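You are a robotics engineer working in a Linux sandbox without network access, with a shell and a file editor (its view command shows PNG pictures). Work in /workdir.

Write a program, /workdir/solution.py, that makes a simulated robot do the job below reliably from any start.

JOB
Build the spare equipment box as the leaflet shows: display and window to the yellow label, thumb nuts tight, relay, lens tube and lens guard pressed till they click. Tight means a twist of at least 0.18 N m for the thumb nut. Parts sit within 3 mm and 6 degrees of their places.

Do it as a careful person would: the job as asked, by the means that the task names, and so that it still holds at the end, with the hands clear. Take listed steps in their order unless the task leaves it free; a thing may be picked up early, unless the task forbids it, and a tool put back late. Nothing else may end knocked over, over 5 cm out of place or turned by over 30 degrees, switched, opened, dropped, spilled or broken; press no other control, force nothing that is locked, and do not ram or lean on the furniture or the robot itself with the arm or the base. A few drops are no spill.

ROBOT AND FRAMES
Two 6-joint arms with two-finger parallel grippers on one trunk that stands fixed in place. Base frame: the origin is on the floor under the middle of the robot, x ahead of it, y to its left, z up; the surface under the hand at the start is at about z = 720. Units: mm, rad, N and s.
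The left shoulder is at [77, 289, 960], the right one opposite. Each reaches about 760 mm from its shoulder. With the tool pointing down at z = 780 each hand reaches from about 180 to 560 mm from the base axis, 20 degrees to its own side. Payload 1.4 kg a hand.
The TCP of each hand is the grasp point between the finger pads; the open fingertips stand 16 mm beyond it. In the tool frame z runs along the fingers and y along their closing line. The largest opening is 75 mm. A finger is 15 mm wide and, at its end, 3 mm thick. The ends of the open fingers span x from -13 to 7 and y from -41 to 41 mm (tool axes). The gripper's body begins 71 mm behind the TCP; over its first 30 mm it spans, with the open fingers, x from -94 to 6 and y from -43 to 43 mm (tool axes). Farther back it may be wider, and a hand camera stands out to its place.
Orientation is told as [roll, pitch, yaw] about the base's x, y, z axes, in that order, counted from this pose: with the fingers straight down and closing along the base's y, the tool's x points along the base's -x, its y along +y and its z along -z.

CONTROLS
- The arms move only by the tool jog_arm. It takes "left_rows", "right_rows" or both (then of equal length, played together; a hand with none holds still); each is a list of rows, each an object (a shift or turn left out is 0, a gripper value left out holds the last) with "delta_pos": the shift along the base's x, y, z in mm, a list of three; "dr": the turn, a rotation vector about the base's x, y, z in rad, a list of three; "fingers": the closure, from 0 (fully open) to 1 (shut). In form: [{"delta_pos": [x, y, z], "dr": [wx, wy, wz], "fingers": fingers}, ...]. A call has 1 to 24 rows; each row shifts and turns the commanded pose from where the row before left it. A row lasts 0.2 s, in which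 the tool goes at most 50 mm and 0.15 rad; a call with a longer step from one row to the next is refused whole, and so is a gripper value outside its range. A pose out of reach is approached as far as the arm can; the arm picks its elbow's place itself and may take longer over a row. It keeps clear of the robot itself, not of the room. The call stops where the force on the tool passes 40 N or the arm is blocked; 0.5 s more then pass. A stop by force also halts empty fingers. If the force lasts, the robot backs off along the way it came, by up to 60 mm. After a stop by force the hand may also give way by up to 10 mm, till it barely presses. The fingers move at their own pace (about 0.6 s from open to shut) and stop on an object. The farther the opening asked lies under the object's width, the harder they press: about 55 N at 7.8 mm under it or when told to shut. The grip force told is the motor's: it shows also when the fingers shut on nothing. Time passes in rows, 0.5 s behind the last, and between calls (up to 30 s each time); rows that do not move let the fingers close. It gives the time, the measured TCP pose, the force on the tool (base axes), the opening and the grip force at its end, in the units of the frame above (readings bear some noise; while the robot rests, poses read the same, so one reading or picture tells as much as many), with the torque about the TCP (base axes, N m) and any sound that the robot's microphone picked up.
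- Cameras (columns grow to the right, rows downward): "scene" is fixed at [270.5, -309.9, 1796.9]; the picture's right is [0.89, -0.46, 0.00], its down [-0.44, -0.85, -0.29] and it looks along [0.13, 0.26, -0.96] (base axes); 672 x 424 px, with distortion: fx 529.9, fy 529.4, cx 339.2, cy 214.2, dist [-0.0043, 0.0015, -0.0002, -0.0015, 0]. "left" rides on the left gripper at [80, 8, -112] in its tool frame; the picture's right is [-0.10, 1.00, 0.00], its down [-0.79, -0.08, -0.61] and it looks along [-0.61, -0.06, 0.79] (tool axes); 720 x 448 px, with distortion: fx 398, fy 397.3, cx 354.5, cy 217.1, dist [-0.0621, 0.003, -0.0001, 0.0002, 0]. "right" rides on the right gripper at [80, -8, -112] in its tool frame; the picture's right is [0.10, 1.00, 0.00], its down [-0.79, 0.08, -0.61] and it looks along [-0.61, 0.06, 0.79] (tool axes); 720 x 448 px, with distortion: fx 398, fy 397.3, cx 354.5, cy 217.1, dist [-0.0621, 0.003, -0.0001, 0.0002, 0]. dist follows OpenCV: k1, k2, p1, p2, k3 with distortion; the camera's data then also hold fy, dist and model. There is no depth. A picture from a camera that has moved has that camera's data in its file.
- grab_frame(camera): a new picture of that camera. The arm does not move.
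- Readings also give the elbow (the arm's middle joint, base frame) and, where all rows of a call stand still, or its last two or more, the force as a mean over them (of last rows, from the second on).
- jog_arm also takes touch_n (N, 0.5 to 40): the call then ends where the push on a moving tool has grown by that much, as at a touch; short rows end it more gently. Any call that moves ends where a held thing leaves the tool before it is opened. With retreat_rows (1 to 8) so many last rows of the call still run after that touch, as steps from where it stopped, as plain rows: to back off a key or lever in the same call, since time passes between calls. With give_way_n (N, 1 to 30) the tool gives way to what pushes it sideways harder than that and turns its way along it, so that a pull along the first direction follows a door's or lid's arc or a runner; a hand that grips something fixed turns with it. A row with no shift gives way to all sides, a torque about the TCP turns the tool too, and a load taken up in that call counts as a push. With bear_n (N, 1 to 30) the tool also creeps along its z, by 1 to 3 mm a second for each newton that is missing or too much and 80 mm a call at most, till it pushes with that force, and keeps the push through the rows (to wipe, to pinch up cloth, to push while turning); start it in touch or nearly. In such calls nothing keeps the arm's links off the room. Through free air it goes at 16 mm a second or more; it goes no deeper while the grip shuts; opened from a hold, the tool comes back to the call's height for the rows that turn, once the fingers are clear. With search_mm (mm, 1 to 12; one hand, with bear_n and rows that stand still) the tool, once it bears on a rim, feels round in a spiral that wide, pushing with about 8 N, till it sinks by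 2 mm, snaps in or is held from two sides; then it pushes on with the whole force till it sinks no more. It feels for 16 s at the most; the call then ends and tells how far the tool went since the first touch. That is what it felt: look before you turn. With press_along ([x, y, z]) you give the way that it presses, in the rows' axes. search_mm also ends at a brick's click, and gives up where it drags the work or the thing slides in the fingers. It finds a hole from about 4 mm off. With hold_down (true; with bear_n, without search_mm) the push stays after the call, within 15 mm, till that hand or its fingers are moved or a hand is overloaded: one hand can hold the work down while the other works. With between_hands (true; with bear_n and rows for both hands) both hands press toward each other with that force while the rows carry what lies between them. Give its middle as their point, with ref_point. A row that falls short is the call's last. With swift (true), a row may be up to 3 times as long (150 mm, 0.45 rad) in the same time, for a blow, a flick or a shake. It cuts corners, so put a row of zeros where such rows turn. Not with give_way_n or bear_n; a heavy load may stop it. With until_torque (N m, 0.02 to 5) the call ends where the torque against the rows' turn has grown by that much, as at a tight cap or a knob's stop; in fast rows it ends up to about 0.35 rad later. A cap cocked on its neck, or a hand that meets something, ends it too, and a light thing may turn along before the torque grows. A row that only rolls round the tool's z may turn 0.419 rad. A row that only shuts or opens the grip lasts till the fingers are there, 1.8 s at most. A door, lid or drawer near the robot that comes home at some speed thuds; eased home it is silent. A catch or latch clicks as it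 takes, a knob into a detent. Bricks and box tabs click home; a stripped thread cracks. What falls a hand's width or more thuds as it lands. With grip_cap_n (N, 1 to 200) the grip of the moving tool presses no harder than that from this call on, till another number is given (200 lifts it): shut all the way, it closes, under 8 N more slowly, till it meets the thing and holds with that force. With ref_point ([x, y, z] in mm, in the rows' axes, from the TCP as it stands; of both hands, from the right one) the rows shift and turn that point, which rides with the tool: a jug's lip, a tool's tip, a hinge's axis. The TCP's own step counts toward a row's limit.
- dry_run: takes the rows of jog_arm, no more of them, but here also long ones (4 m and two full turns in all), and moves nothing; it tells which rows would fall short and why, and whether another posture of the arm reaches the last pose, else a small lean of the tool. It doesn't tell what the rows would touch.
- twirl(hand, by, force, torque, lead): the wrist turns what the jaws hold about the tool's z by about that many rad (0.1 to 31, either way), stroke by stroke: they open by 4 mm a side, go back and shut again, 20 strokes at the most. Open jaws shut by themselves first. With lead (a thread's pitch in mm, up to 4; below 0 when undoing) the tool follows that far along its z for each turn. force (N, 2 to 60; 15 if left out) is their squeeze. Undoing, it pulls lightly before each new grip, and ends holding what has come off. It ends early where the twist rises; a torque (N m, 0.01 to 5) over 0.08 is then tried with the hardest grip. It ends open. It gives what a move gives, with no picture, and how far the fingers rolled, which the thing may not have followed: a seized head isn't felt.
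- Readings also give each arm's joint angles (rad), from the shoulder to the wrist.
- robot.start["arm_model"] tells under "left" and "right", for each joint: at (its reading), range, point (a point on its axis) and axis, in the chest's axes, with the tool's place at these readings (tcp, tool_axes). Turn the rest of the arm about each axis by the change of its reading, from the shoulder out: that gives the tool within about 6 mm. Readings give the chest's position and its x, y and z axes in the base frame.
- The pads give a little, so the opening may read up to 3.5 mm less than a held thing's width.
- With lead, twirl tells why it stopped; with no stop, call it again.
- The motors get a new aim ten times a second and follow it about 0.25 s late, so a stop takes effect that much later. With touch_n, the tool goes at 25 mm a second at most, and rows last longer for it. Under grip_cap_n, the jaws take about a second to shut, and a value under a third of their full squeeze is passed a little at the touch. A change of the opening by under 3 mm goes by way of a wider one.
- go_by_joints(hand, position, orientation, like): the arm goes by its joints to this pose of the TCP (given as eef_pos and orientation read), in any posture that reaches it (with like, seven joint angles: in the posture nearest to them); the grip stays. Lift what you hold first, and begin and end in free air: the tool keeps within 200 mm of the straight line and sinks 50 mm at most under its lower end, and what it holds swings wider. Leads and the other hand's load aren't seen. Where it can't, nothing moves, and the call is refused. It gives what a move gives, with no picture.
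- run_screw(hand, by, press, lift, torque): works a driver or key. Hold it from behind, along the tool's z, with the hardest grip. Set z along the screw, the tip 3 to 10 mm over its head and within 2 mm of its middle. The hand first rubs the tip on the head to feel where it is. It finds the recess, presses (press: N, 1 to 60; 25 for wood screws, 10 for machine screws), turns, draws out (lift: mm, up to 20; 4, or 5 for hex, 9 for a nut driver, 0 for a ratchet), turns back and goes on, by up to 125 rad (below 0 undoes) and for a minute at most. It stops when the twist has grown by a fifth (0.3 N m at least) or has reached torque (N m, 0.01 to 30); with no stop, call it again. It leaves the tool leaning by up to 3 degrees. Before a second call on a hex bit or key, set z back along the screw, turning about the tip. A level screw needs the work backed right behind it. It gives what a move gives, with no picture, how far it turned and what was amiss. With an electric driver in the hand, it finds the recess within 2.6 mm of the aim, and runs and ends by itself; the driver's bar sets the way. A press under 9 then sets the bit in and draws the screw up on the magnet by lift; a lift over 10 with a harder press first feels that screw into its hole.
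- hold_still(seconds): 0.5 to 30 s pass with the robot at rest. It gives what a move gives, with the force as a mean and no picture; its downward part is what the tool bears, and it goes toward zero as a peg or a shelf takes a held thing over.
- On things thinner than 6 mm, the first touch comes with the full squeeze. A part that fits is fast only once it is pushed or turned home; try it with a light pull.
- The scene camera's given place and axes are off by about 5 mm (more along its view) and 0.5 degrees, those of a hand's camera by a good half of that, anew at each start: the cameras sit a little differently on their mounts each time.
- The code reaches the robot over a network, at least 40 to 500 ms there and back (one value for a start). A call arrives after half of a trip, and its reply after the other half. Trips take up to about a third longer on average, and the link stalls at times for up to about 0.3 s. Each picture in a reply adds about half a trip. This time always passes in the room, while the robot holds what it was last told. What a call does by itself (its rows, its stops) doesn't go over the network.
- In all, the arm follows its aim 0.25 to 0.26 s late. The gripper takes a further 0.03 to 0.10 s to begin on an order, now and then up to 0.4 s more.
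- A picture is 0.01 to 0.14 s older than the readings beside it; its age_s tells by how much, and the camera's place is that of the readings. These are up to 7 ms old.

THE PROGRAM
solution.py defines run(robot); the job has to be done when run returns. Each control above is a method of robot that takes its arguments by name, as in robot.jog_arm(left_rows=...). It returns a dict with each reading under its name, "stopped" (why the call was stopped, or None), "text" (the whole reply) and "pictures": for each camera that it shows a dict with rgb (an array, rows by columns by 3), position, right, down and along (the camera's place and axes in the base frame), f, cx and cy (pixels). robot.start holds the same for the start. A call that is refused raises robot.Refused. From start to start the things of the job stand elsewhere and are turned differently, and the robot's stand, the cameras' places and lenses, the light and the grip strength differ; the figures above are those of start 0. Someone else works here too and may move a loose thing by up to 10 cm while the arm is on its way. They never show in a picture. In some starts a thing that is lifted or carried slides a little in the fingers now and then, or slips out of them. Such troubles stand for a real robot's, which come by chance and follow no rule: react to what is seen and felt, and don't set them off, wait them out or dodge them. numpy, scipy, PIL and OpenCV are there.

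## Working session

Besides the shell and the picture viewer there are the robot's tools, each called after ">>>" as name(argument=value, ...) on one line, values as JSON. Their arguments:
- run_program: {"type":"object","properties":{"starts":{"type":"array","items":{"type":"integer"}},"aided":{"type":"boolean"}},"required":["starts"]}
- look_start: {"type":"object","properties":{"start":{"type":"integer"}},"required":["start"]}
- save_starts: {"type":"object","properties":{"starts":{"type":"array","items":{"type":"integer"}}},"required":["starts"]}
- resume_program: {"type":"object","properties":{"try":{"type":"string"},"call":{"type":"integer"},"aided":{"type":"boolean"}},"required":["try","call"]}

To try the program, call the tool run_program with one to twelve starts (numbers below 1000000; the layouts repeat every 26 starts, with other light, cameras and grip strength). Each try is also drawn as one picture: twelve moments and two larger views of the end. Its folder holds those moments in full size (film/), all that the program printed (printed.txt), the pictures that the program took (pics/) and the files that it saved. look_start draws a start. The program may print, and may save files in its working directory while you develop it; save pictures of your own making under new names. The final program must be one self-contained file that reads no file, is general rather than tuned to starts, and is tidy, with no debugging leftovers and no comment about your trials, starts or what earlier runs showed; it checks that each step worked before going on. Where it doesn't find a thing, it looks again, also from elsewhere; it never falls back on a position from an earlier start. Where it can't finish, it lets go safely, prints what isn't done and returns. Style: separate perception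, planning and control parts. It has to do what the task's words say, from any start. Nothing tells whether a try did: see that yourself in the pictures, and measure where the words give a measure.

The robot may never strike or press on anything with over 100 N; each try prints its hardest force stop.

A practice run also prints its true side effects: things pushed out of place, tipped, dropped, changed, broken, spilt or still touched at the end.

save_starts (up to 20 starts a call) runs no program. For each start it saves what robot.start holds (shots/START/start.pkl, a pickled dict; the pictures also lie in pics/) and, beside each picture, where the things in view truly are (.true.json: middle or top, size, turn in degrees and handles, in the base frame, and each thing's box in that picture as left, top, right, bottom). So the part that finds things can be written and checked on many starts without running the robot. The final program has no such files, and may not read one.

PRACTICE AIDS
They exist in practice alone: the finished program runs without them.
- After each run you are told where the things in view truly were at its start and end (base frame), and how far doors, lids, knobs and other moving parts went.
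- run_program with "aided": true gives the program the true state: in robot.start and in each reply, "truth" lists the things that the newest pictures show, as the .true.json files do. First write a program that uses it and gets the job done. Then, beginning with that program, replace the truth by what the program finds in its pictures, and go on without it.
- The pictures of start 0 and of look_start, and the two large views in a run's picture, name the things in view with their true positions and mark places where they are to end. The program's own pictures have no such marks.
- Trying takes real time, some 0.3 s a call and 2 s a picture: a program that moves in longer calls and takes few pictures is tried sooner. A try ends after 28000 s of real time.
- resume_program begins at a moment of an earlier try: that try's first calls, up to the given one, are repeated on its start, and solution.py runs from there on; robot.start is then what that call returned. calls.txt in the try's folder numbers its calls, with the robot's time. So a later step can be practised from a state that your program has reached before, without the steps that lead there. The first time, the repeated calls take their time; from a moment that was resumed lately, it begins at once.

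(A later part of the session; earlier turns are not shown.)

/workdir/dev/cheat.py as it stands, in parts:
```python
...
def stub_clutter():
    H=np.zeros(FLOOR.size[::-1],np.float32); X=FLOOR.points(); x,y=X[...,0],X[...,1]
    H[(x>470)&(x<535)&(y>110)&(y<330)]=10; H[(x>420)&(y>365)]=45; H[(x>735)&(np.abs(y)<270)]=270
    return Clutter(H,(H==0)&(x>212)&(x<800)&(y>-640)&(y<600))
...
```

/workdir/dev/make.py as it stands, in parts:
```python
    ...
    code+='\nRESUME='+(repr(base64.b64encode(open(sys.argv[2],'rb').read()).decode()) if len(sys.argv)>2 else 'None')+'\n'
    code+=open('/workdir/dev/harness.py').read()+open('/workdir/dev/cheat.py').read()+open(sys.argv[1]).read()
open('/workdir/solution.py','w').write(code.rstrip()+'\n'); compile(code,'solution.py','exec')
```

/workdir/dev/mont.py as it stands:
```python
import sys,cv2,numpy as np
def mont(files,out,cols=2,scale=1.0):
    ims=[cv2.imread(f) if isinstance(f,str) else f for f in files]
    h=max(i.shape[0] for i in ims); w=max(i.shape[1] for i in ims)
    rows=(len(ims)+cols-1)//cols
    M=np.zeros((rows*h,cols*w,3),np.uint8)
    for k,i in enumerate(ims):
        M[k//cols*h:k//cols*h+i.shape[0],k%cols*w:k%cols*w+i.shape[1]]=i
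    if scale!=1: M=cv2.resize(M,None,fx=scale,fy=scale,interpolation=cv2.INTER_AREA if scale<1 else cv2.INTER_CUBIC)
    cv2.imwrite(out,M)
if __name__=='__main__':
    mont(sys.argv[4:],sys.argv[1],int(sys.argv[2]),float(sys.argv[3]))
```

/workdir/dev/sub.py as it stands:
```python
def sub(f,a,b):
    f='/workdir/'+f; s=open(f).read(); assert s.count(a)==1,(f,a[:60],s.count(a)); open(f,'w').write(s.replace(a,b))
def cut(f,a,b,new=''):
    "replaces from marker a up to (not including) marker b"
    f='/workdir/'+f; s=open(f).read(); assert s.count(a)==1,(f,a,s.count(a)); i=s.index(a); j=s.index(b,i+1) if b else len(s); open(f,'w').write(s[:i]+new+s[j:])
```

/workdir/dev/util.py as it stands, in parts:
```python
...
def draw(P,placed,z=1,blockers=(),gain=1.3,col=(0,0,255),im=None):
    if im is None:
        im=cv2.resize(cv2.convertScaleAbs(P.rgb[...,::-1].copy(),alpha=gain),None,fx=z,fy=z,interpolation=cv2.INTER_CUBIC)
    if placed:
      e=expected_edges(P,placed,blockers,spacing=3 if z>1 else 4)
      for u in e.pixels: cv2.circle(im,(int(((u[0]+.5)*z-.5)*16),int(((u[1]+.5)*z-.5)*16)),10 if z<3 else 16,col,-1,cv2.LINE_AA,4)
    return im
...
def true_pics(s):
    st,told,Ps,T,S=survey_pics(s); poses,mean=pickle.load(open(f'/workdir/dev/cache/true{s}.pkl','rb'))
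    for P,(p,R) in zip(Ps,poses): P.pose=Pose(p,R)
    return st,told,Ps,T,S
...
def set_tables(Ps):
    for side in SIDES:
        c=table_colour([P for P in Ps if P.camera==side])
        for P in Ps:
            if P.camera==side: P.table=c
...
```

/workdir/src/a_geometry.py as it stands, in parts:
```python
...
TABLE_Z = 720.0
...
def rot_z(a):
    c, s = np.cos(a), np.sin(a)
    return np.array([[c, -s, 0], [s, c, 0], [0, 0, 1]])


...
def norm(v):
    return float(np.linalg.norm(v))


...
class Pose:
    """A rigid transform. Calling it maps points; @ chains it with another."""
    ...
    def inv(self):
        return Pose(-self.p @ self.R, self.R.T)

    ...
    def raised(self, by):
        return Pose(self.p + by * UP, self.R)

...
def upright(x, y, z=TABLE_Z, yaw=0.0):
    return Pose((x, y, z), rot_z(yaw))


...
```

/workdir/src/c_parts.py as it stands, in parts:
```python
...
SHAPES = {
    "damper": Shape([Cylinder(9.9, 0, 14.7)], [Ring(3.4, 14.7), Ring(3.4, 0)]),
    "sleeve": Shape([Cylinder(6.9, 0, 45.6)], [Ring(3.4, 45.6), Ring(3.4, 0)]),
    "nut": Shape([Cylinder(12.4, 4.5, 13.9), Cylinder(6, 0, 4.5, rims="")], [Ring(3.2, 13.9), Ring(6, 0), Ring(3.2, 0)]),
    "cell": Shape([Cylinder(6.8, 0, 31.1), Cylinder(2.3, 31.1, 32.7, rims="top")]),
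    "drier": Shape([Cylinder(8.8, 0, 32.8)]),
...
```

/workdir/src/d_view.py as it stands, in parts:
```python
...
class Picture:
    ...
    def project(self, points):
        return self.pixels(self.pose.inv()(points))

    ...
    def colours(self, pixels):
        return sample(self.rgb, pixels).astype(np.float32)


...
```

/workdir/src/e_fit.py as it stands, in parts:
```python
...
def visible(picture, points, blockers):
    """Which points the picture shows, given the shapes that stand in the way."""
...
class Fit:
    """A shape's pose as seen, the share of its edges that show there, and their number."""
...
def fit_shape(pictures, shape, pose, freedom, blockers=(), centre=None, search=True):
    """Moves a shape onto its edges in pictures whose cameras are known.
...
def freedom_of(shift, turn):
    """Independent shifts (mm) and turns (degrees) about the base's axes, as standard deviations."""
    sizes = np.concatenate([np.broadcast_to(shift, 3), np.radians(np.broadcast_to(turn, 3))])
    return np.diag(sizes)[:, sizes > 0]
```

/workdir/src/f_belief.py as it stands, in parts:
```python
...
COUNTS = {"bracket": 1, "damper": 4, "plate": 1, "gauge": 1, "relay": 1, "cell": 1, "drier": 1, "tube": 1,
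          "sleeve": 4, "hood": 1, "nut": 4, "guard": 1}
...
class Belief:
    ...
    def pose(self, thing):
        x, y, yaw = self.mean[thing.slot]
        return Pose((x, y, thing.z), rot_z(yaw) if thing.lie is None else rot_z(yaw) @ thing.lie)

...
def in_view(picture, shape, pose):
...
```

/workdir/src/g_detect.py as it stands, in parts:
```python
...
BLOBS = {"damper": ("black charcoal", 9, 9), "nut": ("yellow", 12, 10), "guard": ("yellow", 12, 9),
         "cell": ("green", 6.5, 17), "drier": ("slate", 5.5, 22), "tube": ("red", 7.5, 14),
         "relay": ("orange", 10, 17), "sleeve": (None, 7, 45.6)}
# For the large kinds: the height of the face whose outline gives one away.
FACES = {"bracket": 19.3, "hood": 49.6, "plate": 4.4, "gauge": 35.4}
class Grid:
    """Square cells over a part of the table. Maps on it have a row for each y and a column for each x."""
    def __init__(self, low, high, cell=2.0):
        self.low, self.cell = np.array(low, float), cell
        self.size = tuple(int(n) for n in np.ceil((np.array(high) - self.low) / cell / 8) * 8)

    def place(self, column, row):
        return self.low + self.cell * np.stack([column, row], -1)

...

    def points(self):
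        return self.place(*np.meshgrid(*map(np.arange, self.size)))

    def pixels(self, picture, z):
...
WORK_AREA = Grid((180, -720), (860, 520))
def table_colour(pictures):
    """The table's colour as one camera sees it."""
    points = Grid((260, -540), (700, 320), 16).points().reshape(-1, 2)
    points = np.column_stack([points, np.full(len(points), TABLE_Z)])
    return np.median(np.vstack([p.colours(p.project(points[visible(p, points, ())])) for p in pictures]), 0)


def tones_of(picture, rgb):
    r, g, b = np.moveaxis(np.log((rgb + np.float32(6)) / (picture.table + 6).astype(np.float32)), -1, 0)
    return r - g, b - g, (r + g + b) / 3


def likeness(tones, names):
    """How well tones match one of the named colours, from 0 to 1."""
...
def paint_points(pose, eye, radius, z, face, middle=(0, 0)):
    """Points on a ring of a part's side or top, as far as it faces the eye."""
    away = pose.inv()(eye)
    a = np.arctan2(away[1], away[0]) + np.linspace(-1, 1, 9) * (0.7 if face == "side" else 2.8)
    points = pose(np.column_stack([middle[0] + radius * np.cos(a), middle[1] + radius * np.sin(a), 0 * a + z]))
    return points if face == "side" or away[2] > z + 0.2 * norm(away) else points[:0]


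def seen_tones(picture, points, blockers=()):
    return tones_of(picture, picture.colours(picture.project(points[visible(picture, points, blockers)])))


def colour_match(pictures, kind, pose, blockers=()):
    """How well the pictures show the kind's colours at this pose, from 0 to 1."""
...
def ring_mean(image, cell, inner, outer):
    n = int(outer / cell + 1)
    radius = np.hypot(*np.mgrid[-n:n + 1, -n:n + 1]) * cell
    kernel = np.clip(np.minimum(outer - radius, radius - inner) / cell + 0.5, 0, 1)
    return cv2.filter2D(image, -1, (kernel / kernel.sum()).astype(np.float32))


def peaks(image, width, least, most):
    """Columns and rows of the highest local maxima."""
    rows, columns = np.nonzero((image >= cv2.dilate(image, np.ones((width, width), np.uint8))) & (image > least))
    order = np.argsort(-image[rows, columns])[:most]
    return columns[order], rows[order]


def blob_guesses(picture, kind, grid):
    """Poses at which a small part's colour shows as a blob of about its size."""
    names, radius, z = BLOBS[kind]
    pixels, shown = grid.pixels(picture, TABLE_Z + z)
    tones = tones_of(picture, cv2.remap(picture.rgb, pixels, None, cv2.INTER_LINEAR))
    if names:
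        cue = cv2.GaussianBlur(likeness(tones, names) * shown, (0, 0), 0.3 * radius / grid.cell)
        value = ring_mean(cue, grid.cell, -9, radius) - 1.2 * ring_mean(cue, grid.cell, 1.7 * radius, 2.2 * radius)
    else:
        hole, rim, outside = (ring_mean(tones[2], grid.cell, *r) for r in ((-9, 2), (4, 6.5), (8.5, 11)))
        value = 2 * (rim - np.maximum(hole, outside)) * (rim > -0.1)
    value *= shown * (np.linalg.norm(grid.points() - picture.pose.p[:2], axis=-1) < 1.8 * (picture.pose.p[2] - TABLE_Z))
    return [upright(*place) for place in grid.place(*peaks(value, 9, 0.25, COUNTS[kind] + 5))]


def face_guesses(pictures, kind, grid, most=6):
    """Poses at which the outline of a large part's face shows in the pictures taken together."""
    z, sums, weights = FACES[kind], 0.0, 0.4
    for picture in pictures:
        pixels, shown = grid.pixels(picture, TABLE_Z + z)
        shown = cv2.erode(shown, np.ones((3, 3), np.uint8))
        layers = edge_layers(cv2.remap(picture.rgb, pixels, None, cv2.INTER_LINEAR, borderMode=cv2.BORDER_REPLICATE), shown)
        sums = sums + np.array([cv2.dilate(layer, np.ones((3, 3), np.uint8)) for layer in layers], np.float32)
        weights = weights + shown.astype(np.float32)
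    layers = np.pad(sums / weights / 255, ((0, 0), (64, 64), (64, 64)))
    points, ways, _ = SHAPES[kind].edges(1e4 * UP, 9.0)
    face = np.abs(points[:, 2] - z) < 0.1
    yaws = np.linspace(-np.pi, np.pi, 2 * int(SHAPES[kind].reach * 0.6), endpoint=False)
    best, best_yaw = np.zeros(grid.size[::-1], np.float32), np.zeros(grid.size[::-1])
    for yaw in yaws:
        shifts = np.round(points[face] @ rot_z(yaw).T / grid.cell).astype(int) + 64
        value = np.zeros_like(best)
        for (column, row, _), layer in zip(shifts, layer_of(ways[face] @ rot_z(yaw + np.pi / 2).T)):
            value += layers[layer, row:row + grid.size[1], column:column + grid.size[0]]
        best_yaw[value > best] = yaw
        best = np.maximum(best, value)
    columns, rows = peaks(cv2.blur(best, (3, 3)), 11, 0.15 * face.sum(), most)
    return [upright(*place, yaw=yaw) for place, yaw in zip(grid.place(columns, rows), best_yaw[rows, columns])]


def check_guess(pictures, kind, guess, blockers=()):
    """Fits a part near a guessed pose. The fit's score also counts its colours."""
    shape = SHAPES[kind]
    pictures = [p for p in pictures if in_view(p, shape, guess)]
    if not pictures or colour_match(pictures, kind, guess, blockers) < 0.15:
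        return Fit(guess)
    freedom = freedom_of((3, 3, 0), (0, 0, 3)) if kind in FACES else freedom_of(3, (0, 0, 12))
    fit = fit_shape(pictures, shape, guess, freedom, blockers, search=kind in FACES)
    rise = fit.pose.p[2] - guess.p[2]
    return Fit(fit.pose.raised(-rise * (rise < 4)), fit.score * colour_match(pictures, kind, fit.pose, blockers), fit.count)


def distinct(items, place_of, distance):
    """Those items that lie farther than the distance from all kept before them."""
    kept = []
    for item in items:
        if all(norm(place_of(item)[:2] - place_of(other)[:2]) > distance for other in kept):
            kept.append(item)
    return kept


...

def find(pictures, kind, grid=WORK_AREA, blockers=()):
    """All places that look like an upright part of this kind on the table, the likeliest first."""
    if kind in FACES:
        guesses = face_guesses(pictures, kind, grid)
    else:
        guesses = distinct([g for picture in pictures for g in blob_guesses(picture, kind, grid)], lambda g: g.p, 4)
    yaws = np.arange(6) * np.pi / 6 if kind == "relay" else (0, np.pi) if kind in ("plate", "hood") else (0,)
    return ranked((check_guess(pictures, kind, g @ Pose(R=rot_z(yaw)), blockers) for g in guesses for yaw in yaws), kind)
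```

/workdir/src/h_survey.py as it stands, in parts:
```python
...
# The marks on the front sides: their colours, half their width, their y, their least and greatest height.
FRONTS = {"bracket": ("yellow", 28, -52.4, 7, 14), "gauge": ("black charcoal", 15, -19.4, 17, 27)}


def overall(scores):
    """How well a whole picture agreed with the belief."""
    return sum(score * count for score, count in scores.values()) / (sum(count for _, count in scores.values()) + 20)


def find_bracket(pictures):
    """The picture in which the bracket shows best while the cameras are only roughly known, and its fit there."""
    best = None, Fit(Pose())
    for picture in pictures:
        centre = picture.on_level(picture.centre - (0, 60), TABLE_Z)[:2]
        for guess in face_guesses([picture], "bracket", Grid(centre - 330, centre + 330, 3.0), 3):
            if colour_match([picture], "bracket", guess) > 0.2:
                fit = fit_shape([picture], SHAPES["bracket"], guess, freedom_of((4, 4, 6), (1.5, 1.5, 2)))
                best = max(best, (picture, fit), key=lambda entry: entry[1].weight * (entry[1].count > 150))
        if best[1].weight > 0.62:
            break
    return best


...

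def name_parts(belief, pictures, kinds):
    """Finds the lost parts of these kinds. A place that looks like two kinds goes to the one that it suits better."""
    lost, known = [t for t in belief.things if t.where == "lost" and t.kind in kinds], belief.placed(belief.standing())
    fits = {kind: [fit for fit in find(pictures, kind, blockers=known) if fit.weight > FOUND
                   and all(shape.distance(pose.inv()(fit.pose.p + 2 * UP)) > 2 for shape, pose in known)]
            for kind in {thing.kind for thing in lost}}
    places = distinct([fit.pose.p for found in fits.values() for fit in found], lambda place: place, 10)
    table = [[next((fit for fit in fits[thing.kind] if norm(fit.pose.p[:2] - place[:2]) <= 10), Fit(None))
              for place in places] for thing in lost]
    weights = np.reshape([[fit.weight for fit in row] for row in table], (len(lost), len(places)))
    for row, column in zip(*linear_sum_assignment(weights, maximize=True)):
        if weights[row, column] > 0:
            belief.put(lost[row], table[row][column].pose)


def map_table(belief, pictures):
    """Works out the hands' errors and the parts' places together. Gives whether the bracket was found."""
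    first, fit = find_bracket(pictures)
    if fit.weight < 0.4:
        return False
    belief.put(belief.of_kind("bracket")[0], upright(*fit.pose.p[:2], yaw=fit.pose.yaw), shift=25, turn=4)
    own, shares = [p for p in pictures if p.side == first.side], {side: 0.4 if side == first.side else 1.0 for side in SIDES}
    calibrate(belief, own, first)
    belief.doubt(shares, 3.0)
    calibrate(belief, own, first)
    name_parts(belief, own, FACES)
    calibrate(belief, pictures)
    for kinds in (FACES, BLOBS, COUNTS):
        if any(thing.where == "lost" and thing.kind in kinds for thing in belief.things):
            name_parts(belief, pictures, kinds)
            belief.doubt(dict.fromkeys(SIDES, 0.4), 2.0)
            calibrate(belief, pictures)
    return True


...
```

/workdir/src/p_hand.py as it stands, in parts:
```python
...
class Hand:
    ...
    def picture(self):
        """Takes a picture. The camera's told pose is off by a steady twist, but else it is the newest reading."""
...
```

```bash
cd /workdir; cat dev/mock.py dev/util.py dev/lib.py dev/lg.sh dev/z.py
```

```text
# kinematic stand-in for the robot with a flat-colour ray caster; only for exercising code paths
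COL={'damper':(28,28,30),'sleeve':(190,195,200),'nut':(170,135,40),'cell':(30,130,60),'drier':(70,100,135),'relay':(215,110,35),'tube':(170,40,40),'guard':(215,180,25),
     'gauge':(175,178,182),'plate':(20,80,175),'bracket':(150,152,156),'hood':(165,167,172),'junk':(150,110,70)}
class MockRefused(Exception): pass
class Mock:
    Refused=MockRefused
    def __init__(s,start,things,mean,seed=0,junk=()):
        s.start=start; s.B=Belief(); s.B.mean[:48]=mean[:48]; s.rng=np.random.default_rng(seed)
        for side in SIDES: s.B.errors(side)[2]=0
        s.things=[[k,p,None] for k,p in things]; s.junk=list(junk); s.t=0.; s.cmd={d:tool_of(d,start) for d in SIDES}; s.read=dict(s.cmd); s.open={d:75. for d in SIDES}; s.held={d:None for d in SIDES}
        s.rays={}; s.events=[]; s.hook=None; s.turned={}
    def true(s,side,read=None):
        read=read or s.read[side]; return s.B.true_tool(side,read,inverse(side,read))
    def reply(s,text='',stopped=None):
        o={'t':s.t,'stopped':stopped,'text':text,'pictures':{}}
        for d in SIDES:
            r=s.read[d]; q=inverse(d,r); g=SIGN[d]
            o.update({d+'_eef_pos':r.p.round(1).tolist(),d+'_orientation':Rotation.from_matrix(r.R@TOOL_DOWN).as_euler('xyz').tolist(),d+'_ft_force':[0,0,0],d+'_moment':[0,0,0],d+'_opening':s.open[d],d+'_grip_force':0,
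                      d+'_joint angles':[g*q[0],q[1],0,q[2],q[3],g*q[4]+np.pi/2,g*q[5]]})
        return o
    def seat_under(s,th):
        k,p,_=th
        for seat in [x for step in LEAFLET for x in step if x.kind==k]:
            base=[t for t in s.things if t[0]==seat.base][0]
            if base[0]=='bracket' or base[2]:
                g=nearest_fit(k,base[1]@Pose(seat.at),p.yaw)
                if norm(g.p[:2]-p.p[:2])<9 and p.p[2]>g.p[2]-15: return seat,g
        return None,None
    def floor(s,th):
        seat,g=s.seat_under(th)
        if seat is None: return TABLE_Z
        inside=norm(g.p[:2]-th[1].p[:2])<1.0 or th[1].p[2]<g.p[2]+seat.entry-1
        return g.p[2]+(seat.entry if not inside else seat.entry-3 if seat.finish=='screw' and not s.turned.get(id(th)) else 0)
    def goto(s,d,read):
        h=s.held[d]
        if h and h[0][0]=='bracket':
            a,b=s.true(d)(PINCH),s.true(d,read)(PINCH); ps=dragged(h[0][1],h[1],h[0][1]((*h[1],0))[:2]+(b-a)[:2],2)
            if ps: h[0][1]=ps[-1]
        elif h:
            f=s.floor(h[0]); p=s.true(d,read)@h[1]
            if p.p[2]<f: read=read.raised(f-p.p[2]); p=s.true(d,read)@h[1]
            h[0][1]=p
        s.read[d]=read; s.collide(d)
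    def collide(s,d):
        T=s.true(d); pts=T(np.vstack([finger_points(s.open[d])[::2],body_points(d)[::3]])); h=s.held[d]
        for th in s.things:
            if (h and th is h[0]) or norm(th[1].p[:2]-T.p[:2])>260: continue
            if SHAPES[th[0]].distance(th[1].inv()(pts)).min()<-1.2: s.event(f'HIT {d} {th[0]}')
            if h and h[0][0]!='bracket' and not th[2] and th[0]!='bracket' and SHAPES[th[0]].distance(th[1].inv()(h[0][1](SHAPES[h[0][0]].skin))).min()<-1: s.event(f'LOAD {h[0][0]} HITS {th[0]}')
            if h and h[0][0]=='bracket' and SHAPES['bracket'].distance(h[0][1].inv()(th[1](SHAPES[th[0]].skin))).min()<-1: s.event(f'BRACKET HITS {th[0]}')
        if pts[:,2].min()<TABLE_Z-1: s.event(f'HIT {d} table')
    def event(s,e):
        if not s.events or s.events[-1][1]!=e or s.t-s.events[-1][0]>5: s.events.append((round(s.t),e)); note('EVENT',e)
    def drop(s,d):
        th=s.held[d][0]; s.held[d]=None
        if th[0]!='bracket':
            seat,g=s.seat_under(th)
            if seat and s.floor(th)<g.p[2]+seat.entry-1: th[1],th[2]=g.raised(s.floor(th)-g.p[2]),seat
            else:
                if th[1].p[2]>TABLE_Z+6: s.event(f'DROP {th[0]} {th[1].p[2]-TABLE_Z:.0f}')
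                th[1],th[2]=upright(*th[1].p[:2],yaw=th[1].yaw),None
    def fingers(s,d,want):
        if s.held[d]:
            if want>s.open[d]+1.5: s.drop(d); s.open[d]=want
            return
        T=s.true(d); c=T(PINCH)
        if want<s.open[d]:
            for th in s.things:
                for hold in HOLDS[th[0]]:
                    l=th[1].inv()(c)-(*hold.at,0); ok=hold.across is None or abs(np.sin(np.arctan2(T.R[1,1],T.R[0,1])-th[1].yaw-hold.across))<0.3
                    if ok and norm(l[:2])<7 and hold.floor<l[2]<hold.floor+25 and want<hold.width<s.open[d]+1:
                        if th[0]!='bracket': th[1]=th[1].shifted(T.R[:,1]*((c-th[1]((*hold.at,0)))@T.R[:,1])*(1,1,0))
                        s.held[d]=(th,hold.at if th[0]=='bracket' else T.inv()@th[1]); s.open[d]=hold.width-1.3; return
        s.open[d]=want
    def jog_arm(s,left_rows=None,right_rows=None,bear_n=None,search_mm=None,**k):
        text=''
        for d,rows in (('left',left_rows),('right',right_rows)):
            assert rows is None or 1<=len(rows)<=24
            for n,r in enumerate(rows or ()):
                dp,dr=np.array(r.get('delta_pos',(0,0,0)),float),np.array(r.get('dr',(0,0,0)),float)
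                if norm(dp)>50 or norm(dr)>(0.419 if abs(unit(dr)@s.cmd[d].R[:,2])>0.99 else 0.15): raise MockRefused(f'row too long {dp} {dr}')
                if 'fingers' in r: s.fingers(d,75*(1-r['fingers']))
                c=Pose(s.cmd[d].p+dp,rot_of(dr)@s.cmd[d].R); q=inverse(d,c); s.t+=0.2
                if q is None or abs(q[3])>1.5 or abs(q[5])>2.06: s.cmd[d]=s.read[d]; s.event('out of reach'); return s.reply('out of reach')
                s.cmd[d]=c; s.goto(d,c.shifted(s.rng.normal(size=3)*0.4) if norm(dp)>0 else s.read[d])
                if s.hook: s.hook(s,d)
            if rows and bear_n and s.held[d]:
                th=s.held[d][0]; seat,g=s.seat_under(th)
                if search_mm and seat and norm(g.p[:2]-th[1].p[:2])<search_mm: s.goto(d,s.read[d].shifted((g.p-th[1].p)*(1,1,0)))
                s.goto(d,s.read[d].raised(-80)); s.cmd[d]=s.read[d]; text='sound: a click' if seat and seat.finish=='click' else ''
        s.t+=0.7; return s.reply(text)
    def twirl(s,hand,by,**k):
        s.t+=20
        if s.held[hand]: s.turned[id(s.held[hand][0])]=1; s.goto(hand,s.read[hand].raised(-20)); s.drop(hand)
        s.open[hand]=33; s.cmd[hand]=s.read[hand]; return s.reply('the twist rose')
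    def hold_still(s,seconds): s.t+=seconds; return s.reply()
    def grab_frame(s,camera):
        s.t+=0.3; data=dict(s.start['pictures'][camera]); P=Picture(camera,data,s.read[camera],None,0); P.pose=s.true(camera)@s.B.mount(camera)
        c=s.read[camera]@MOUNTS[camera]; data.update(position=c.p+(1,-1,0.5),right=c.R[:,0],down=c.R[:,1],along=c.R[:,2])
        h,w=P.rgb.shape[:2]
        if camera not in s.rays: s.rays[camera]=P.rays(np.stack(np.meshgrid(np.arange(w),np.arange(h)),-1).astype(float)).astype(np.float32)
        im=np.empty((h,w,3),np.float32); im[:]=(98,128,108); depth=np.full((h,w),1e9,np.float32); R=s.rays[camera]
        for shape,pose,kind in [(SHAPES[k],p,k) for k,p,_ in s.things]+s.junk:
            if not in_view(P,shape,pose): continue
            cam=pose.inv()@P.pose
            for n,(solid,hull) in enumerate(zip(shape.solids,shape.hulls)):
                u=P.project(pose(hull)); x0,y0=np.maximum(u.min(0)-3,0).astype(int); x1,y1=np.minimum(u.max(0)+4,(w,h)).astype(int)
                if x1<=x0 or y1<=y0: continue
                way=R[y0:y1,x0:x1].reshape(-1,3)@cam.R.T; a,b=solid.span(cam.p,way); X=cam.p+way*a[:,None]; top=X[:,2]>hull[:,2].max()-0.02
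                shade=np.where(top,1.15,0.62 if isinstance(solid,Cylinder) else np.where(np.abs(np.abs(X[:,0]-hull[:,0].mean())-np.ptp(hull[:,0])/2)<0.02,0.55,0.8))*(0.55 if n and kind in('plate','bracket') else 0.2 if n and kind=='hood' else 1)
                col=shade[:,None]*np.array(COL[kind])
                if kind=='drier': col[top]=(215,215,215)
                if kind=='gauge' and n: col=shade[:,None]*np.array(COL['tube'])
                for m in shape.marks:
                    if isinstance(m,Ring): col[top&(np.abs(X[:,2]-m.z)<0.1)&(np.hypot(X[:,0]-m.x,X[:,1]-m.y)<m.r)]*=0.3
                front=~top&(X[:,1]<hull[:,1].min()+0.02)&(np.abs(X[:,0])<25)&(n==0)
                if kind=='bracket': col[front&(X[:,2]>5)&(X[:,2]<16)]=(150,125,25)
                if kind=='gauge': col[front&(X[:,2]>10)&(X[:,2]<30)]=(20,25,25)
                ok=((a<b)&(a>5)).reshape(y1-y0,-1)&(a.reshape(y1-y0,-1)<depth[y0:y1,x0:x1])
                depth[y0:y1,x0:x1][ok]=a.reshape(ok.shape)[ok]; im[y0:y1,x0:x1][ok]=col.reshape(*ok.shape,3)[ok]
        if camera!='scene':
            P.opening=s.open[camera]; mask_gripper(P,s.B.mount(camera),0); im[P.free==0]=25
        data['rgb']=np.clip(cv2.GaussianBlur(im,(0,0),0.8),0,255).astype(np.uint8); o=dict(t=s.t,text='',stopped=None); o['pictures']={camera:data}
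        inv={v:k for k,v in NAMES.items()}
        o['truth']=[dict(name=inv[k],centre=p(SHAPES[k].middle*(0,0,1)).round(1).tolist(),foot_top_z=[round(p.p[2],1),round(p.p[2]+SHAPES[k].height,1)],yaw=round(np.degrees(p.yaw),1),tilt=round(np.degrees(p.lean))) for k,p,_ in s.things]
        return o
def mock_for(n,seed=0):
    st,L,T=survey_log(n); f=f'/workdir/dev/cache/full{n}.pkl'
    if os.path.exists(f): T=[(k,Pose(p,R)) for k,p,R in pickle.load(open(f,'rb'))]
    return Mock(st,T,pickle.load(open(f'/workdir/dev/cache/true{n}.pkl','rb'))[1],seed)
NAMES={'stud bracket':'bracket','damper':'damper','spacer sleeve':'sleeve','carrier plate':'plate','spare gauge':'gauge','backup cell':'cell','drier cartridge':'drier','hood':'hood','thumb nut':'nut','relay':'relay','lens tube':'tube','lens guard':'guard'}
def nominal_mount(side):
    s=1 if side=='left' else -1
    right=np.array([-0.10*s,1,0]); along=np.array([-0.61,-0.06*s,0.79]); down=np.array([-0.79,-0.08*s,-0.61])
    return Pose(MOUNTS[side].p,Rotation.from_matrix(np.array([right,down,along]).T).as_matrix())
def truth_of(L):
    T={}
    for l in L:
        for t in l['truth'] or []: T[(t['name'],tuple(t['centre']))]=t
    return [(NAMES[t['name']],upright(t['centre'][0],t['centre'][1],t['foot_top_z'][0],np.radians(t['yaw']))) for t in T.values()]
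def pic_of(l):
    P=Picture(l['pic'],l['cam'],l['opening'])
    if l['cam']!='scene': mask_gripper(P,nominal_mount(l['cam']))
    return P
def draw(P,placed,z=1,blockers=(),gain=1.3,col=(0,0,255),im=None):
    if im is None:
        im=cv2.resize(cv2.convertScaleAbs(P.rgb[...,::-1].copy(),alpha=gain),None,fx=z,fy=z,interpolation=cv2.INTER_CUBIC)
    if placed:
      e=expected_edges(P,placed,blockers,spacing=3 if z>1 else 4)
      for u in e.pixels: cv2.circle(im,(int(((u[0]+.5)*z-.5)*16),int(((u[1]+.5)*z-.5)*16)),10 if z<3 else 16,col,-1,cv2.LINE_AA,4)
    return im
def true_pose(P,truth,verbose=False):
    placed=[(SHAPES[n],p) for n,p in truth if n in SHAPES]
    f=fit_edges(P,placed,P.pose.p,freedom_of(8,3.0))
    P.pose=f.move.inv()@P.pose
    f=fit_edges(P,placed,P.on_level(P.centre-[0,100],720),freedom_of(5,1.5))
    P.pose=f.move.inv()@P.pose
    return f
def plane(P,T,o,a,b,ra,rb,s=4,gain=1.5,grid=10):
    A,B=np.meshgrid(np.arange(*ra,1/s),np.arange(*rb,1/s))
    X=T(np.array(o)+A[...,None]*np.array(a)+B[...,None]*np.array(b))
    im=cv2.convertScaleAbs(P.colours(P.project(X))[...,::-1].copy(),alpha=gain); ov=im.copy()
    for x in range(ra[0],ra[1],grid): cv2.line(ov,(int((x-ra[0])*s),0),(int((x-ra[0])*s),2000),(0,0,255) if x%50==0 else (0,255,255),1)
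    for x in range(rb[0],rb[1],grid): cv2.line(ov,(0,int((x-rb[0])*s)),(2000,int((x-rb[0])*s)),(0,0,255) if x%50==0 else (0,255,255),1)
    im=cv2.addWeighted(im,0.6,ov,0.4,0)
    for x in range(ra[0],ra[1],2*grid): cv2.putText(im,str(x),(int((x-ra[0])*s),12),0,0.4,(255,0,255),1)
    for x in range(rb[0],rb[1],grid): cv2.putText(im,str(x),(0,int((x-rb[0])*s)),0,0.4,(255,0,255),1)
    return im
ex,ey,ez=np.eye(3)
def survey_log(s):
    f=sorted(glob.glob(f'/workdir/runs/01[012]_start{s}/log.pkl'))[-1]; st,L=pickle.load(open(f,'rb')); T=[]
    for l in L:
        for t in l['truth']:
            if t['name'] in NAMES and not any(k[0]==NAMES[t['name']] and norm(k[1].p[:2]-t['centre'][:2])<3 for k in T):
                T.append((NAMES[t['name']],upright(t['centre'][0],t['centre'][1],t['foot_top_z'][0],np.radians(t['yaw']))))
    return st,L,T
def survey_pics(s):
    st,L,T=survey_log(s); Ps=[]; tw={}
    for side in SIDES:
        pairs=[(told_camera(l['pic']),tool_of(side,l['o'])@MOUNTS[side]) for l in L[1:] if l['cam']==side]
        tw[side]=np.median([[*(c.p-t.p),*vector_of(c.R@t.R.T)] for t,c in pairs],0)
    for l in L[1:]:
        side=l['cam']; t=told_camera(l['pic'])
        P=Picture(side,l['pic'],t.moved(tw[side],t.p)@MOUNTS[side].inv(),joints_of(side,l['o']),l['opening']); P.camera=side; mask_gripper(P,MOUNTS[side]); Ps.append(P)
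    return st,MOUNTS,Ps,T,L[0]['pic']
def true_pics(s):
    st,told,Ps,T,S=survey_pics(s); poses,mean=pickle.load(open(f'/workdir/dev/cache/true{s}.pkl','rb'))
    for P,(p,R) in zip(Ps,poses): P.pose=Pose(p,R)
    return st,told,Ps,T,S
def crop(P,X,r,out=64):
    u=P.project(X); h=r*P.focal[0]/P.pose.inv()(X)[2]
    g=np.stack(np.meshgrid(np.linspace(-h,h,out),np.linspace(-h,h,out)),-1)+u
    return P.colours(g).astype(np.uint8)[...,::-1].copy()
def set_tables(Ps):
    for side in SIDES:
        c=table_colour([P for P in Ps if P.camera==side])
        for P in Ps:
            if P.camera==side: P.table=c
def load_looks(run):
    out=[]; f=open(f'/workdir/runs/{run}/looks.pkl','rb')
    while True:
        u=pickle.Unpickler(f); u.persistent_load=lambda n: None if n=='robot' else SHAPES[n[6:]] if n.startswith('shape:') else globals()[n]
        try: out.append(u.load())
        except EOFError: return out
def look_pic(l):
    P=Picture.__new__(Picture); P.side,P.opening,P.joints=l['side'],l['opening'],l['joints']; P.rgb=cv2.imdecode(l['rgb'],1)
    P.focal,P.centre,P.dist=l['lens']; P.read,P.pose,P.tool,P.table=l['read'],l['pose'],l['tool'],l['table']
    P.free=np.ones(P.rgb.shape[:2],np.uint8); mask_gripper(P,l['mount']); return P
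def load_ck(path):
    import zlib,io
    u=pickle.Unpickler(io.BytesIO(zlib.decompress(open(path,'rb').read()))); u.persistent_load=lambda n: None if n=='robot' else SHAPES[n[6:]] if n.startswith('shape:') else globals()[n]
    return u.load()[0]
def mapped(s):
    st,_,Ps,T,S=survey_pics(s); B=Belief(); poses,B.mean,th=pickle.load(open(f'/workdir/dev/cache/map{s}.pkl','rb'))
    for P in Ps: B.aim(P)
    set_tables(Ps)
    for P,(p,R) in zip(Ps,poses): P.pose=Pose(p,R)
    for t,(k,w,z) in zip(B.things,th): t.where,t.z=w,z
    return B,Ps,T
import glob,pickle,sys,os
os.environ['OPENBLAS_NUM_THREADS']='1'
sys.path.insert(0,'/workdir/dev')
for _f in sorted(glob.glob('/workdir/src/*.py')): exec(compile(open(_f).read(),_f,'exec'))
from mont import mont
np.set_printoptions(precision=2,suppress=True,linewidth=170)
exec(open('/workdir/dev/util.py').read())
#!/bin/bash
# lg.sh run : compact log
grep -v " look \|miss right\|miss left\| stroke \|^  \|lower " runs/$1/log.txt | sed 's/jog_a //; s/  */ /g; s/np.int64//g; s/np.float64//g' | cut -c1-${2:-190}
# z.py run x0 y0 w h zoom call...
exec(open('/workdir/dev/lib.py').read())
run=sys.argv[1]; x0,y0,w,h,z=map(int,sys.argv[2:7]); calls=list(map(int,sys.argv[7:])); ims=[]
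for l in load_looks(run):
    if l['call'] in calls:
        P=look_pic(l); placed=[(SHAPES[k],p) for k,wh,p in l['things'] if wh in('table','built') and in_view(P,SHAPES[k],p)]
        if l['held']: placed.append((SHAPES[l['held'][0]],P.pose@l['held'][1]))
        im=draw(P,placed,z)[y0*z:(y0+h)*z,x0*z:(x0+w)*z].copy(); cv2.putText(im,str(l['call']),(4,16),0,0.6,(255,0,255),2); ims.append(im)
mont(ims,'/tmp/a.png',max(1,min(len(ims),1500//(w*z))))
```

```bash
cd /workdir; cat > /tmp/p.py <<'EOF'
exec(open('/workdir/dev/sub.py').read())
f='src/g_detect.py'
sub(f,'"drier": ("slate", 5.5, 22)','"drier": ("slate", 6, 8)')
cut(f,'def blob_guesses(','def face_guesses(','''def blob_map(picture, kind, grid):
    """How much each cell looks like a blob of a small part's colour and size, and whether it shows well."""
    names, radius, z = BLOBS[kind]
    pixels, shown = grid.pixels(picture, TABLE_Z + z)
    tones = tones_of(picture, cv2.remap(picture.rgb, pixels, None, cv2.INTER_LINEAR))
    if names:
        cue = cv2.GaussianBlur(likeness(tones, names) * shown, (0, 0), 0.3 * radius / grid.cell)
        value = ring_mean(cue, grid.cell, -9, radius) - 1.2 * ring_mean(cue, grid.cell, 1.7 * radius, 2.2 * radius)
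    else:
        hole, rim, outside = (ring_mean(tones[2], grid.cell, *r) for r in ((-9, 2), (4, 6.5), (8.5, 11)))
        value = cv2.dilate(2 * (rim - np.maximum(hole, outside)) * (rim > -0.1), np.ones((3, 3), np.uint8))
    shown = shown * (np.hypot(*(grid.points - picture.pose.p[:2]).T).T < 1.8 * (picture.pose.p[2] - TABLE_Z))
    return np.clip(value, 0, 1) * shown, shown


def blob_guesses(pictures, kind, grid):
    """Poses at which the pictures, taken together, show a blob of a small part's colour and size."""
    values, shown = map(sum, zip(*(blob_map(picture, kind, grid) for picture in pictures)))
    value = cv2.blur((values / (shown + 0.5)).astype(np.float32), (3, 3))
    return [upright(*place) for place in grid.place(*peaks(value, 7, 0.06, 2 * COUNTS[kind] + 6))]


''')
sub(f,'''        self.size = tuple(int(n) for n in np.ceil((np.array(high) - self.low) / cell / 8) * 8)
''','''        self.size = tuple(int(n) for n in np.ceil((np.array(high) - self.low) / cell / 8) * 8)
''')
sub(f,'''    def points(self):
        return self.place(*np.meshgrid(*map(np.arange, self.size)))
''','''    @functools.cached_property
    def points(self):
        return self.place(*np.meshgrid(*map(np.arange, self.size)))
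''')
sub(f,'16).points().reshape','16).points.reshape')
sub('src/l_grips.py','.points().reshape','.points.reshape'); sub('src/m_drag.py','.points().reshape','.points.reshape'); sub('dev/cheat.py','FLOOR.points()','FLOOR.points')
cut(f,'def check_guess(','def distinct(','''def best_views(pictures, shape, pose, blockers, most=5):
    """The pictures that show most of a shape from nearest."""
    corners = pose(shape.corners)
    worth = {p: visible(p, corners, blockers).mean() ** 2 / norm(p.pose.p - pose.p) for p in pictures if in_view(p, shape, pose)}
    return sorted((p for p in worth if worth[p] > 0), key=worth.get, reverse=True)[:most]


def check_guess(pictures, kind, guess, blockers=()):
    """Fits a part near a guessed pose. The fit's score also counts its colours."""
    shape = SHAPES[kind]
    pictures = best_views(pictures, shape, guess, blockers)
    if not pictures or colour_match(pictures, kind, guess, blockers) < 0.12:
        return Fit(guess)
    freedom = freedom_of((3, 3, 0), (0, 0, 3)) if kind in FACES else freedom_of(3, (0, 0, 12))
    fit = fit_shape(pictures, shape, guess, freedom, blockers, search=kind in FACES)
    if fit.score < 0.6 and kind not in FACES:
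        fit = max(fit, fit_shape(pictures, shape, fit.pose, freedom, blockers, search=False), key=lambda fit: fit.weight)
    rise = fit.pose.p[2] - guess.p[2]
    return Fit(fit.pose.raised(-rise * (rise < 4)), fit.score * colour_match(pictures, kind, fit.pose, blockers), fit.count)


''')
sub(f,'''    if kind in FACES:
        guesses = face_guesses(pictures, kind, grid)
    else:
        guesses = distinct([g for picture in pictures for g in blob_guesses(picture, kind, grid)], lambda g: g.p, 4)
''','''    guesses = (face_guesses if kind in FACES else blob_guesses)(pictures, kind, grid)
''')
EOF
python /tmp/p.py; cat > dev/s3.py <<'EOF'
exec(open('/workdir/dev/lib.py').read()); import time
for s in map(int,sys.argv[1:]):
    st,_,Ps,T,S=true_pics(s); set_tables(Ps); known=[(SHAPES[k],p) for k,p in T if k in FACES]; out=[]
    for kind in BLOBS:
        t0=time.process_time(); G=blob_guesses(Ps,kind,WORK_AREA); t1=time.process_time(); F=find(Ps,kind,blockers=known); t2=time.process_time()
        tr=[p for k,p in T if k==kind]
        g=[min([(round(norm(x.p[:2]-p.p[:2])),n) for n,x in enumerate(G)],default=None) for p in tr]
        good=[max([f.weight for f in F if norm(f.pose.p[:2]-p.p[:2])<5],default=0) for p in tr]
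        bad=[f for f in F if all(norm(f.pose.p[:2]-p.p[:2])>5 for p in tr)][:1]
        def who(f): return [k for k,p in T if norm(f.pose.p[:2]-p.p[:2])<12]
        print(s,kind,'%.1f %.1f'%(t1-t0,t2-2*t1+t0),g,np.array(good),[(round(f.weight,2),f.pose.p.round().tolist(),who(f)) for f in bad],flush=True)
EOF
(python dev/s3.py 28 35 > /tmp/o1 &  python dev/s3.py 40 41 > /tmp/o2; wait); cat /tmp/o1 /tmp/o2
```

```text
28 damper 1.0 1.3 [(1, 2), (0, 0), (3, 3), (0, 1)] [0.75 0.81 0.75 0.76] [(0.14, [637.0, 282.0, 720.0], [])]
28 nut 1.4 1.9 [(1, 2), (1, 3), (1, 4), (2, 1)] [0.68 0.64 0.66 0.6 ] [(0.39, [440.0, 188.0, 720.0], [])]
28 guard 1.4 0.4 [] [] [(0.82, [440.0, 188.0, 720.0], [])]
28 cell 0.8 0.3 [(1, 0)] [0.75] []
28 drier 1.0 0.9 [(0, 0)] [0.62] [(0.04, [780.0, 150.0, 720.0], [])]
28 tube 1.1 -0.0 [(1, 0)] [0.67] []
28 relay 1.5 1.0 [(4, 0)] [0.54] []
28 sleeve 1.1 0.8 [(0, 1), (1, 2), (0, 0), (0, 3)] [0.69 0.68 0.6  0.65] [(0.28, [749.0, 163.0, 720.0], [])]
35 damper 0.9 1.1 [(1, 1), (1, 3), (1, 2), (1, 0)] [0.79 0.67 0.76 0.79] [(0.21, [481.0, 481.0, 720.0], [])]
35 nut 1.2 1.8 [(2, 4), (1, 2), (1, 3), (1, 1)] [0.64 0.68 0.61 0.65] [(0.34, [361.0, -24.0, 720.0], [])]
35 guard 1.5 1.4 [] [] [(0.66, [361.0, -23.0, 720.0], [])]
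35 cell 1.0 0.0 [(1, 0)] [0.66] []
35 drier 1.1 0.2 [(0, 0)] [0.64] [(0.07, [747.0, 43.0, 720.0], [])]
35 tube 0.7 0.4 [] [] [(0.68, [427.0, -5.0, 720.0], [])]
35 relay 1.5 1.9 [] [] [(0.29, [583.0, -435.0, 720.0], [])]
35 sleeve 1.1 1.5 [(1, 2), (0, 3), (1, 1), (0, 0)] [0.51 0.64 0.72 0.69] [(0.19, [488.0, 393.0, 720.0], [])]
40 damper 1.3 1.8 [(2, 3), (2, 2), (0, 1), (1, 0)] [0.7  0.69 0.83 0.81] [(0.13, [566.0, 242.0, 720.0], [])]
40 nut 1.2 1.8 [(1, 2), (1, 1)] [0.68 0.69] [(0.7, [432.0, -152.0, 720.0], [])]
40 guard 1.5 1.0 [] [] [(0.79, [408.0, -272.0, 720.0], [])]
40 cell 1.0 -0.1 [(1, 0)] [0.77] []
40 drier 0.8 0.5 [(2, 0)] [0.69] [(0.1, [762.0, 130.0, 720.0], [])]
40 tube 0.9 0.2 [] [] [(0.8, [308.0, 21.0, 720.0], [])]
40 relay 1.5 1.0 [] [] [(0.74, [637.0, -99.0, 720.0], [])]
40 sleeve 1.0 1.9 [(1, 3), (1, 2), (1, 0), (0, 1)] [0.6  0.71 0.66 0.73] [(0.21, [848.0, 119.0, 720.0], [])]
41 damper 1.5 1.6 [(3, 3), (1, 1), (4, 4), (0, 0)] [0.67 0.63 0.67 0.79] [(0.11, [627.0, 38.0, 720.0], [])]
41 nut 1.0 1.7 [(2, 4), (1, 1)] [0.55 0.66] [(0.66, [468.0, -441.0, 720.0], [])]
41 guard 1.3 0.4 [] [] [(0.81, [639.0, -73.0, 720.0], [])]
41 cell 0.8 0.4 [(1, 0)] [0.7] []
41 drier 1.0 0.5 [(4, 0)] [0.59] [(0.03, [605.0, -19.0, 720.0], [])]
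41 tube 0.8 0.3 [] [] [(0.63, [354.0, -136.0, 720.0], [])]
41 relay 1.2 1.2 [] [] [(0.71, [654.0, -173.0, 720.0], [])]
41 sleeve 0.9 1.6 [(2, 0), (1, 1), (0, 2), (9, 3)] [0.73 0.72 0.67 0.  ] [(0.24, [861.0, -247.0, 720.0], [])]
```

```bash
cd /workdir; cat > /tmp/t.py <<'EOF'
exec(open('/workdir/dev/lib.py').read())
ims=[]
st,_,Ps,T,S=true_pics(35); set_tables(Ps); known=[(SHAPES[k],p) for k,p in T if k in FACES]
F=find(Ps,'relay',blockers=known); f=F[0]; V=best_views(Ps,SHAPES['relay'],f.pose,known)
print(f.score,f.count,f.pose.p,np.degrees(f.pose.yaw),colour_match(V,'relay',f.pose,known))
def cr(P,placed,X,z=5,r=26):
    u=P.project(X); im=draw(P,placed,z,gain=1.0); im=cv2.copyMakeBorder(im,r*z,r*z,r*z,r*z,0); x,y=((u+.5)*z).astype(int); return im[y:y+2*r*z,x:x+2*r*z]
for P in V:
    ims.append(cr(P,[(SHAPES['relay'],f.pose)],f.pose((0,0,15)))); print(np.array(seen_tones(P,paint_points(f.pose,P.pose.p,6,30.1,'top'))).mean(1), P.colours(P.project(f.pose((0,0,30.)))),P.table)
st,_,Ps,T,S=true_pics(41); set_tables(Ps); known=[(SHAPES[k],p) for k,p in T if k in FACES]
p=[p for k,p in T if k=='sleeve'][3]; print(p.p)
for P in best_views(Ps,SHAPES['sleeve'],p,known): ims.append(cr(P,[(SHAPES['sleeve'],p)],p((0,0,15)),3,43)[:260,:260]); 
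mont([cv2.resize(i,(260,260)) for i in ims],'/tmp/a.png',5)
EOF
python /tmp/t.py
```

```text
0.3308287454916881 195 [ 583.11 -435.32  720.  ] 156.75260318212338 0.945652186870575
[ 0.74 -0.81 -0.34] [157.  85.  45.] [83. 87. 72.]
[ 0.76 -0.98 -0.52] [124.  60.  22.] [83. 87. 72.]
[ 0.75 -0.86 -0.36] [153.  81.  39.] [83. 87. 72.]
[ 0.74 -0.81 -0.33] [151.  80.  41.] [83. 87. 72.]
[ 0.62 -0.52 -0.16] [142.  71.  28.] [81. 88. 75.]
[487.  69. 728.]
```

View /tmp/a.png

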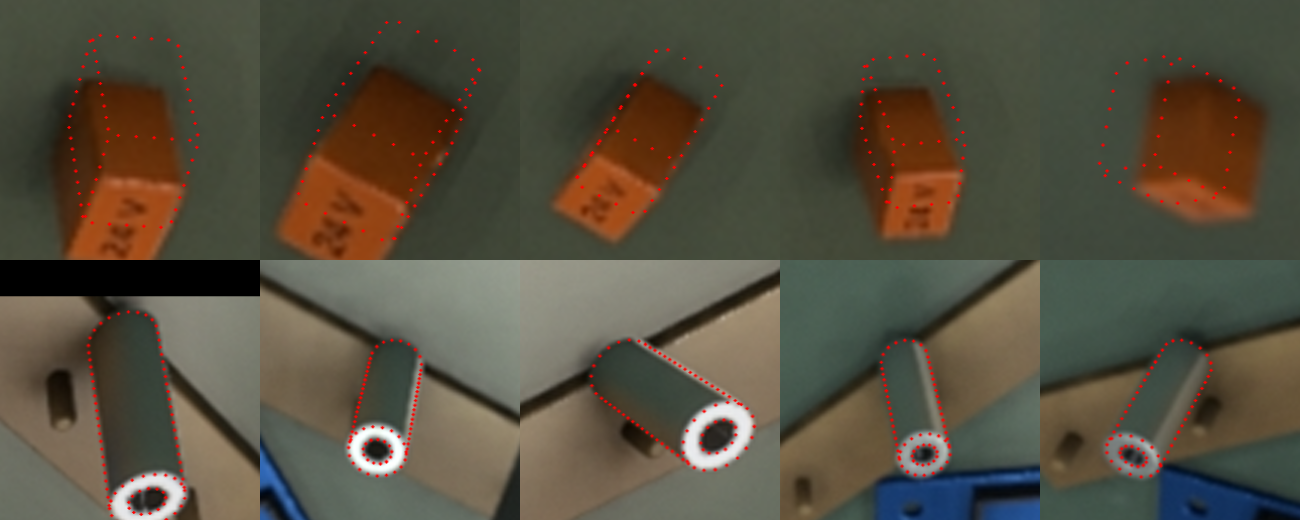

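```bash
cd /workdir; cat > /tmp/p.py <<'EOF'
exec(open('/workdir/dev/sub.py').read())
f='src/g_detect.py'
sub(f,'"relay": ("orange", 10, 17)','"relay": ("orange", 10, 24)')
sub(f,'def blob_map(picture, kind, grid):','def blob_map(picture, kind, grid, level):')
sub(f,'''    pixels, shown = grid.pixels(picture, TABLE_Z + z)
    tones =''','''    pixels, shown = grid.pixels(picture, level + z)
    tones =''')
sub(f,'def blob_guesses(pictures, kind, grid):','def blob_guesses(pictures, kind, grid, level):')
sub(f,'blob_map(picture, kind, grid) for','blob_map(picture, kind, grid, level) for')
sub(f,'return [upright(*place) for place in grid.place(*peaks(value, 7','return [upright(*place, level) for place in grid.place(*peaks(value, 7')
sub(f,'def face_guesses(pictures, kind, grid, most=6):','def face_guesses(pictures, kind, grid, level=TABLE_Z, most=6):')
sub(f,'''        pixels, shown = grid.pixels(picture, TABLE_Z + z)
        shown = cv2.erode''','''        pixels, shown = grid.pixels(picture, level + z)
        shown = cv2.erode''')
sub(f,'[upright(*place, yaw=yaw) for place, yaw','[upright(*place, level, yaw) for place, yaw')
cut(f,'    freedom = freedom_of((3, 3, 0), (0, 0, 3)) if kind in FACES','def distinct(','''    freedom = freedom_of((3, 3, 0), (0, 0, 3)) if kind in FACES else freedom_of((3.5, 3.5, 2), (0, 0, 12))
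    fit = fit_shape(pictures, shape, guess, freedom, blockers)
    rise = fit.pose.p[2] - guess.p[2]
    return Fit(fit.pose.raised(-rise * (abs(rise) < 3)), fit.score * colour_match(pictures, kind, fit.pose, blockers), fit.count)


''')
sub(f,'def find(pictures, kind, grid=WORK_AREA, blockers=()):','def find(pictures, kind, grid=WORK_AREA, blockers=(), level=TABLE_Z):')
sub(f,'part of this kind on the table, the likeliest','part of this kind on this level, the likeliest')
sub(f,'blob_guesses)(pictures, kind, grid)','blob_guesses)(pictures, kind, grid, level)')
f='src/h_survey.py'
sub(f,'Grid(centre - 330, centre + 330, 3.0), 3)','Grid(centre - 330, centre + 330, 3.0), most=3)')
sub(f,'def name_parts(belief, pictures, kinds):','def name_parts(belief, pictures, kinds, level=TABLE_Z):')
sub(f,'find(pictures, kind, blockers=known)','find(pictures, kind, blockers=known, level=level)')
sub(f,'''    for kinds in (FACES, BLOBS, COUNTS):
        if any(thing.where == "lost" and thing.kind in kinds for thing in belief.things):
            name_parts(belief, pictures, kinds)
''','''    for kinds, rise in ((FACES, 0), (BLOBS, 0), (COUNTS, 0), (COUNTS, 8)):
        if any(thing.where == "lost" and thing.kind in kinds for thing in belief.things):
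            name_parts(belief, pictures, kinds, TABLE_Z + rise)
''')
cut(f,'FRONTS = ','\n\ndef overall','''FRONTS = {"bracket": ("yellow", 28, -52.4, 7, 14), "gauge": ("black charcoal", 15, -19.4, 17, 27)}
''')
sub('dev/s3.py','blob_guesses(Ps,kind,WORK_AREA)','blob_guesses(Ps,kind,WORK_AREA,720)')
EOF
python /tmp/p.py; cat > /tmp/t.py <<'EOF'
exec(open('/workdir/dev/lib.py').read())
ims=[]
for s in (26,28,33,35,40,41,45,49):
    st,_,Ps,T,S=true_pics(s); set_tables(Ps); p=[p for k,p in T if k=='gauge'][0]; known=[(SHAPES[k],q) for k,q in T if k in FACES and k!='gauge']
    for turn in (0,np.pi):
        q=p@Pose(R=rot_z(turn))
        def px(P):
            eye=q.inv()(P.pose.p)-(0,-19.4,18); return visible(P,q([(x,-19.4,18) for x in(-30,0,30)]),known).all()*P.focal[0]*-eye[1]/(eye@eye)
        for P in sorted(Ps,key=px,reverse=True)[:2]:
            A,Bz=np.meshgrid(np.arange(-40,40,1/4.),np.arange(40,-4,-1/4.)); X=q(np.stack([A,0*A-19.4,Bz],-1))
            im=P.colours(P.project(X)).astype(np.uint8)[...,::-1].copy(); im=cv2.convertScaleAbs(im,alpha=1.5); cv2.putText(im,'%d %.2f'%(s,px(P)),(2,12),0,0.45,(0,0,255),1); ims.append(im)
mont(ims,'/tmp/a.png',4)
EOF
python /tmp/t.py
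```

```text
(no output)
```

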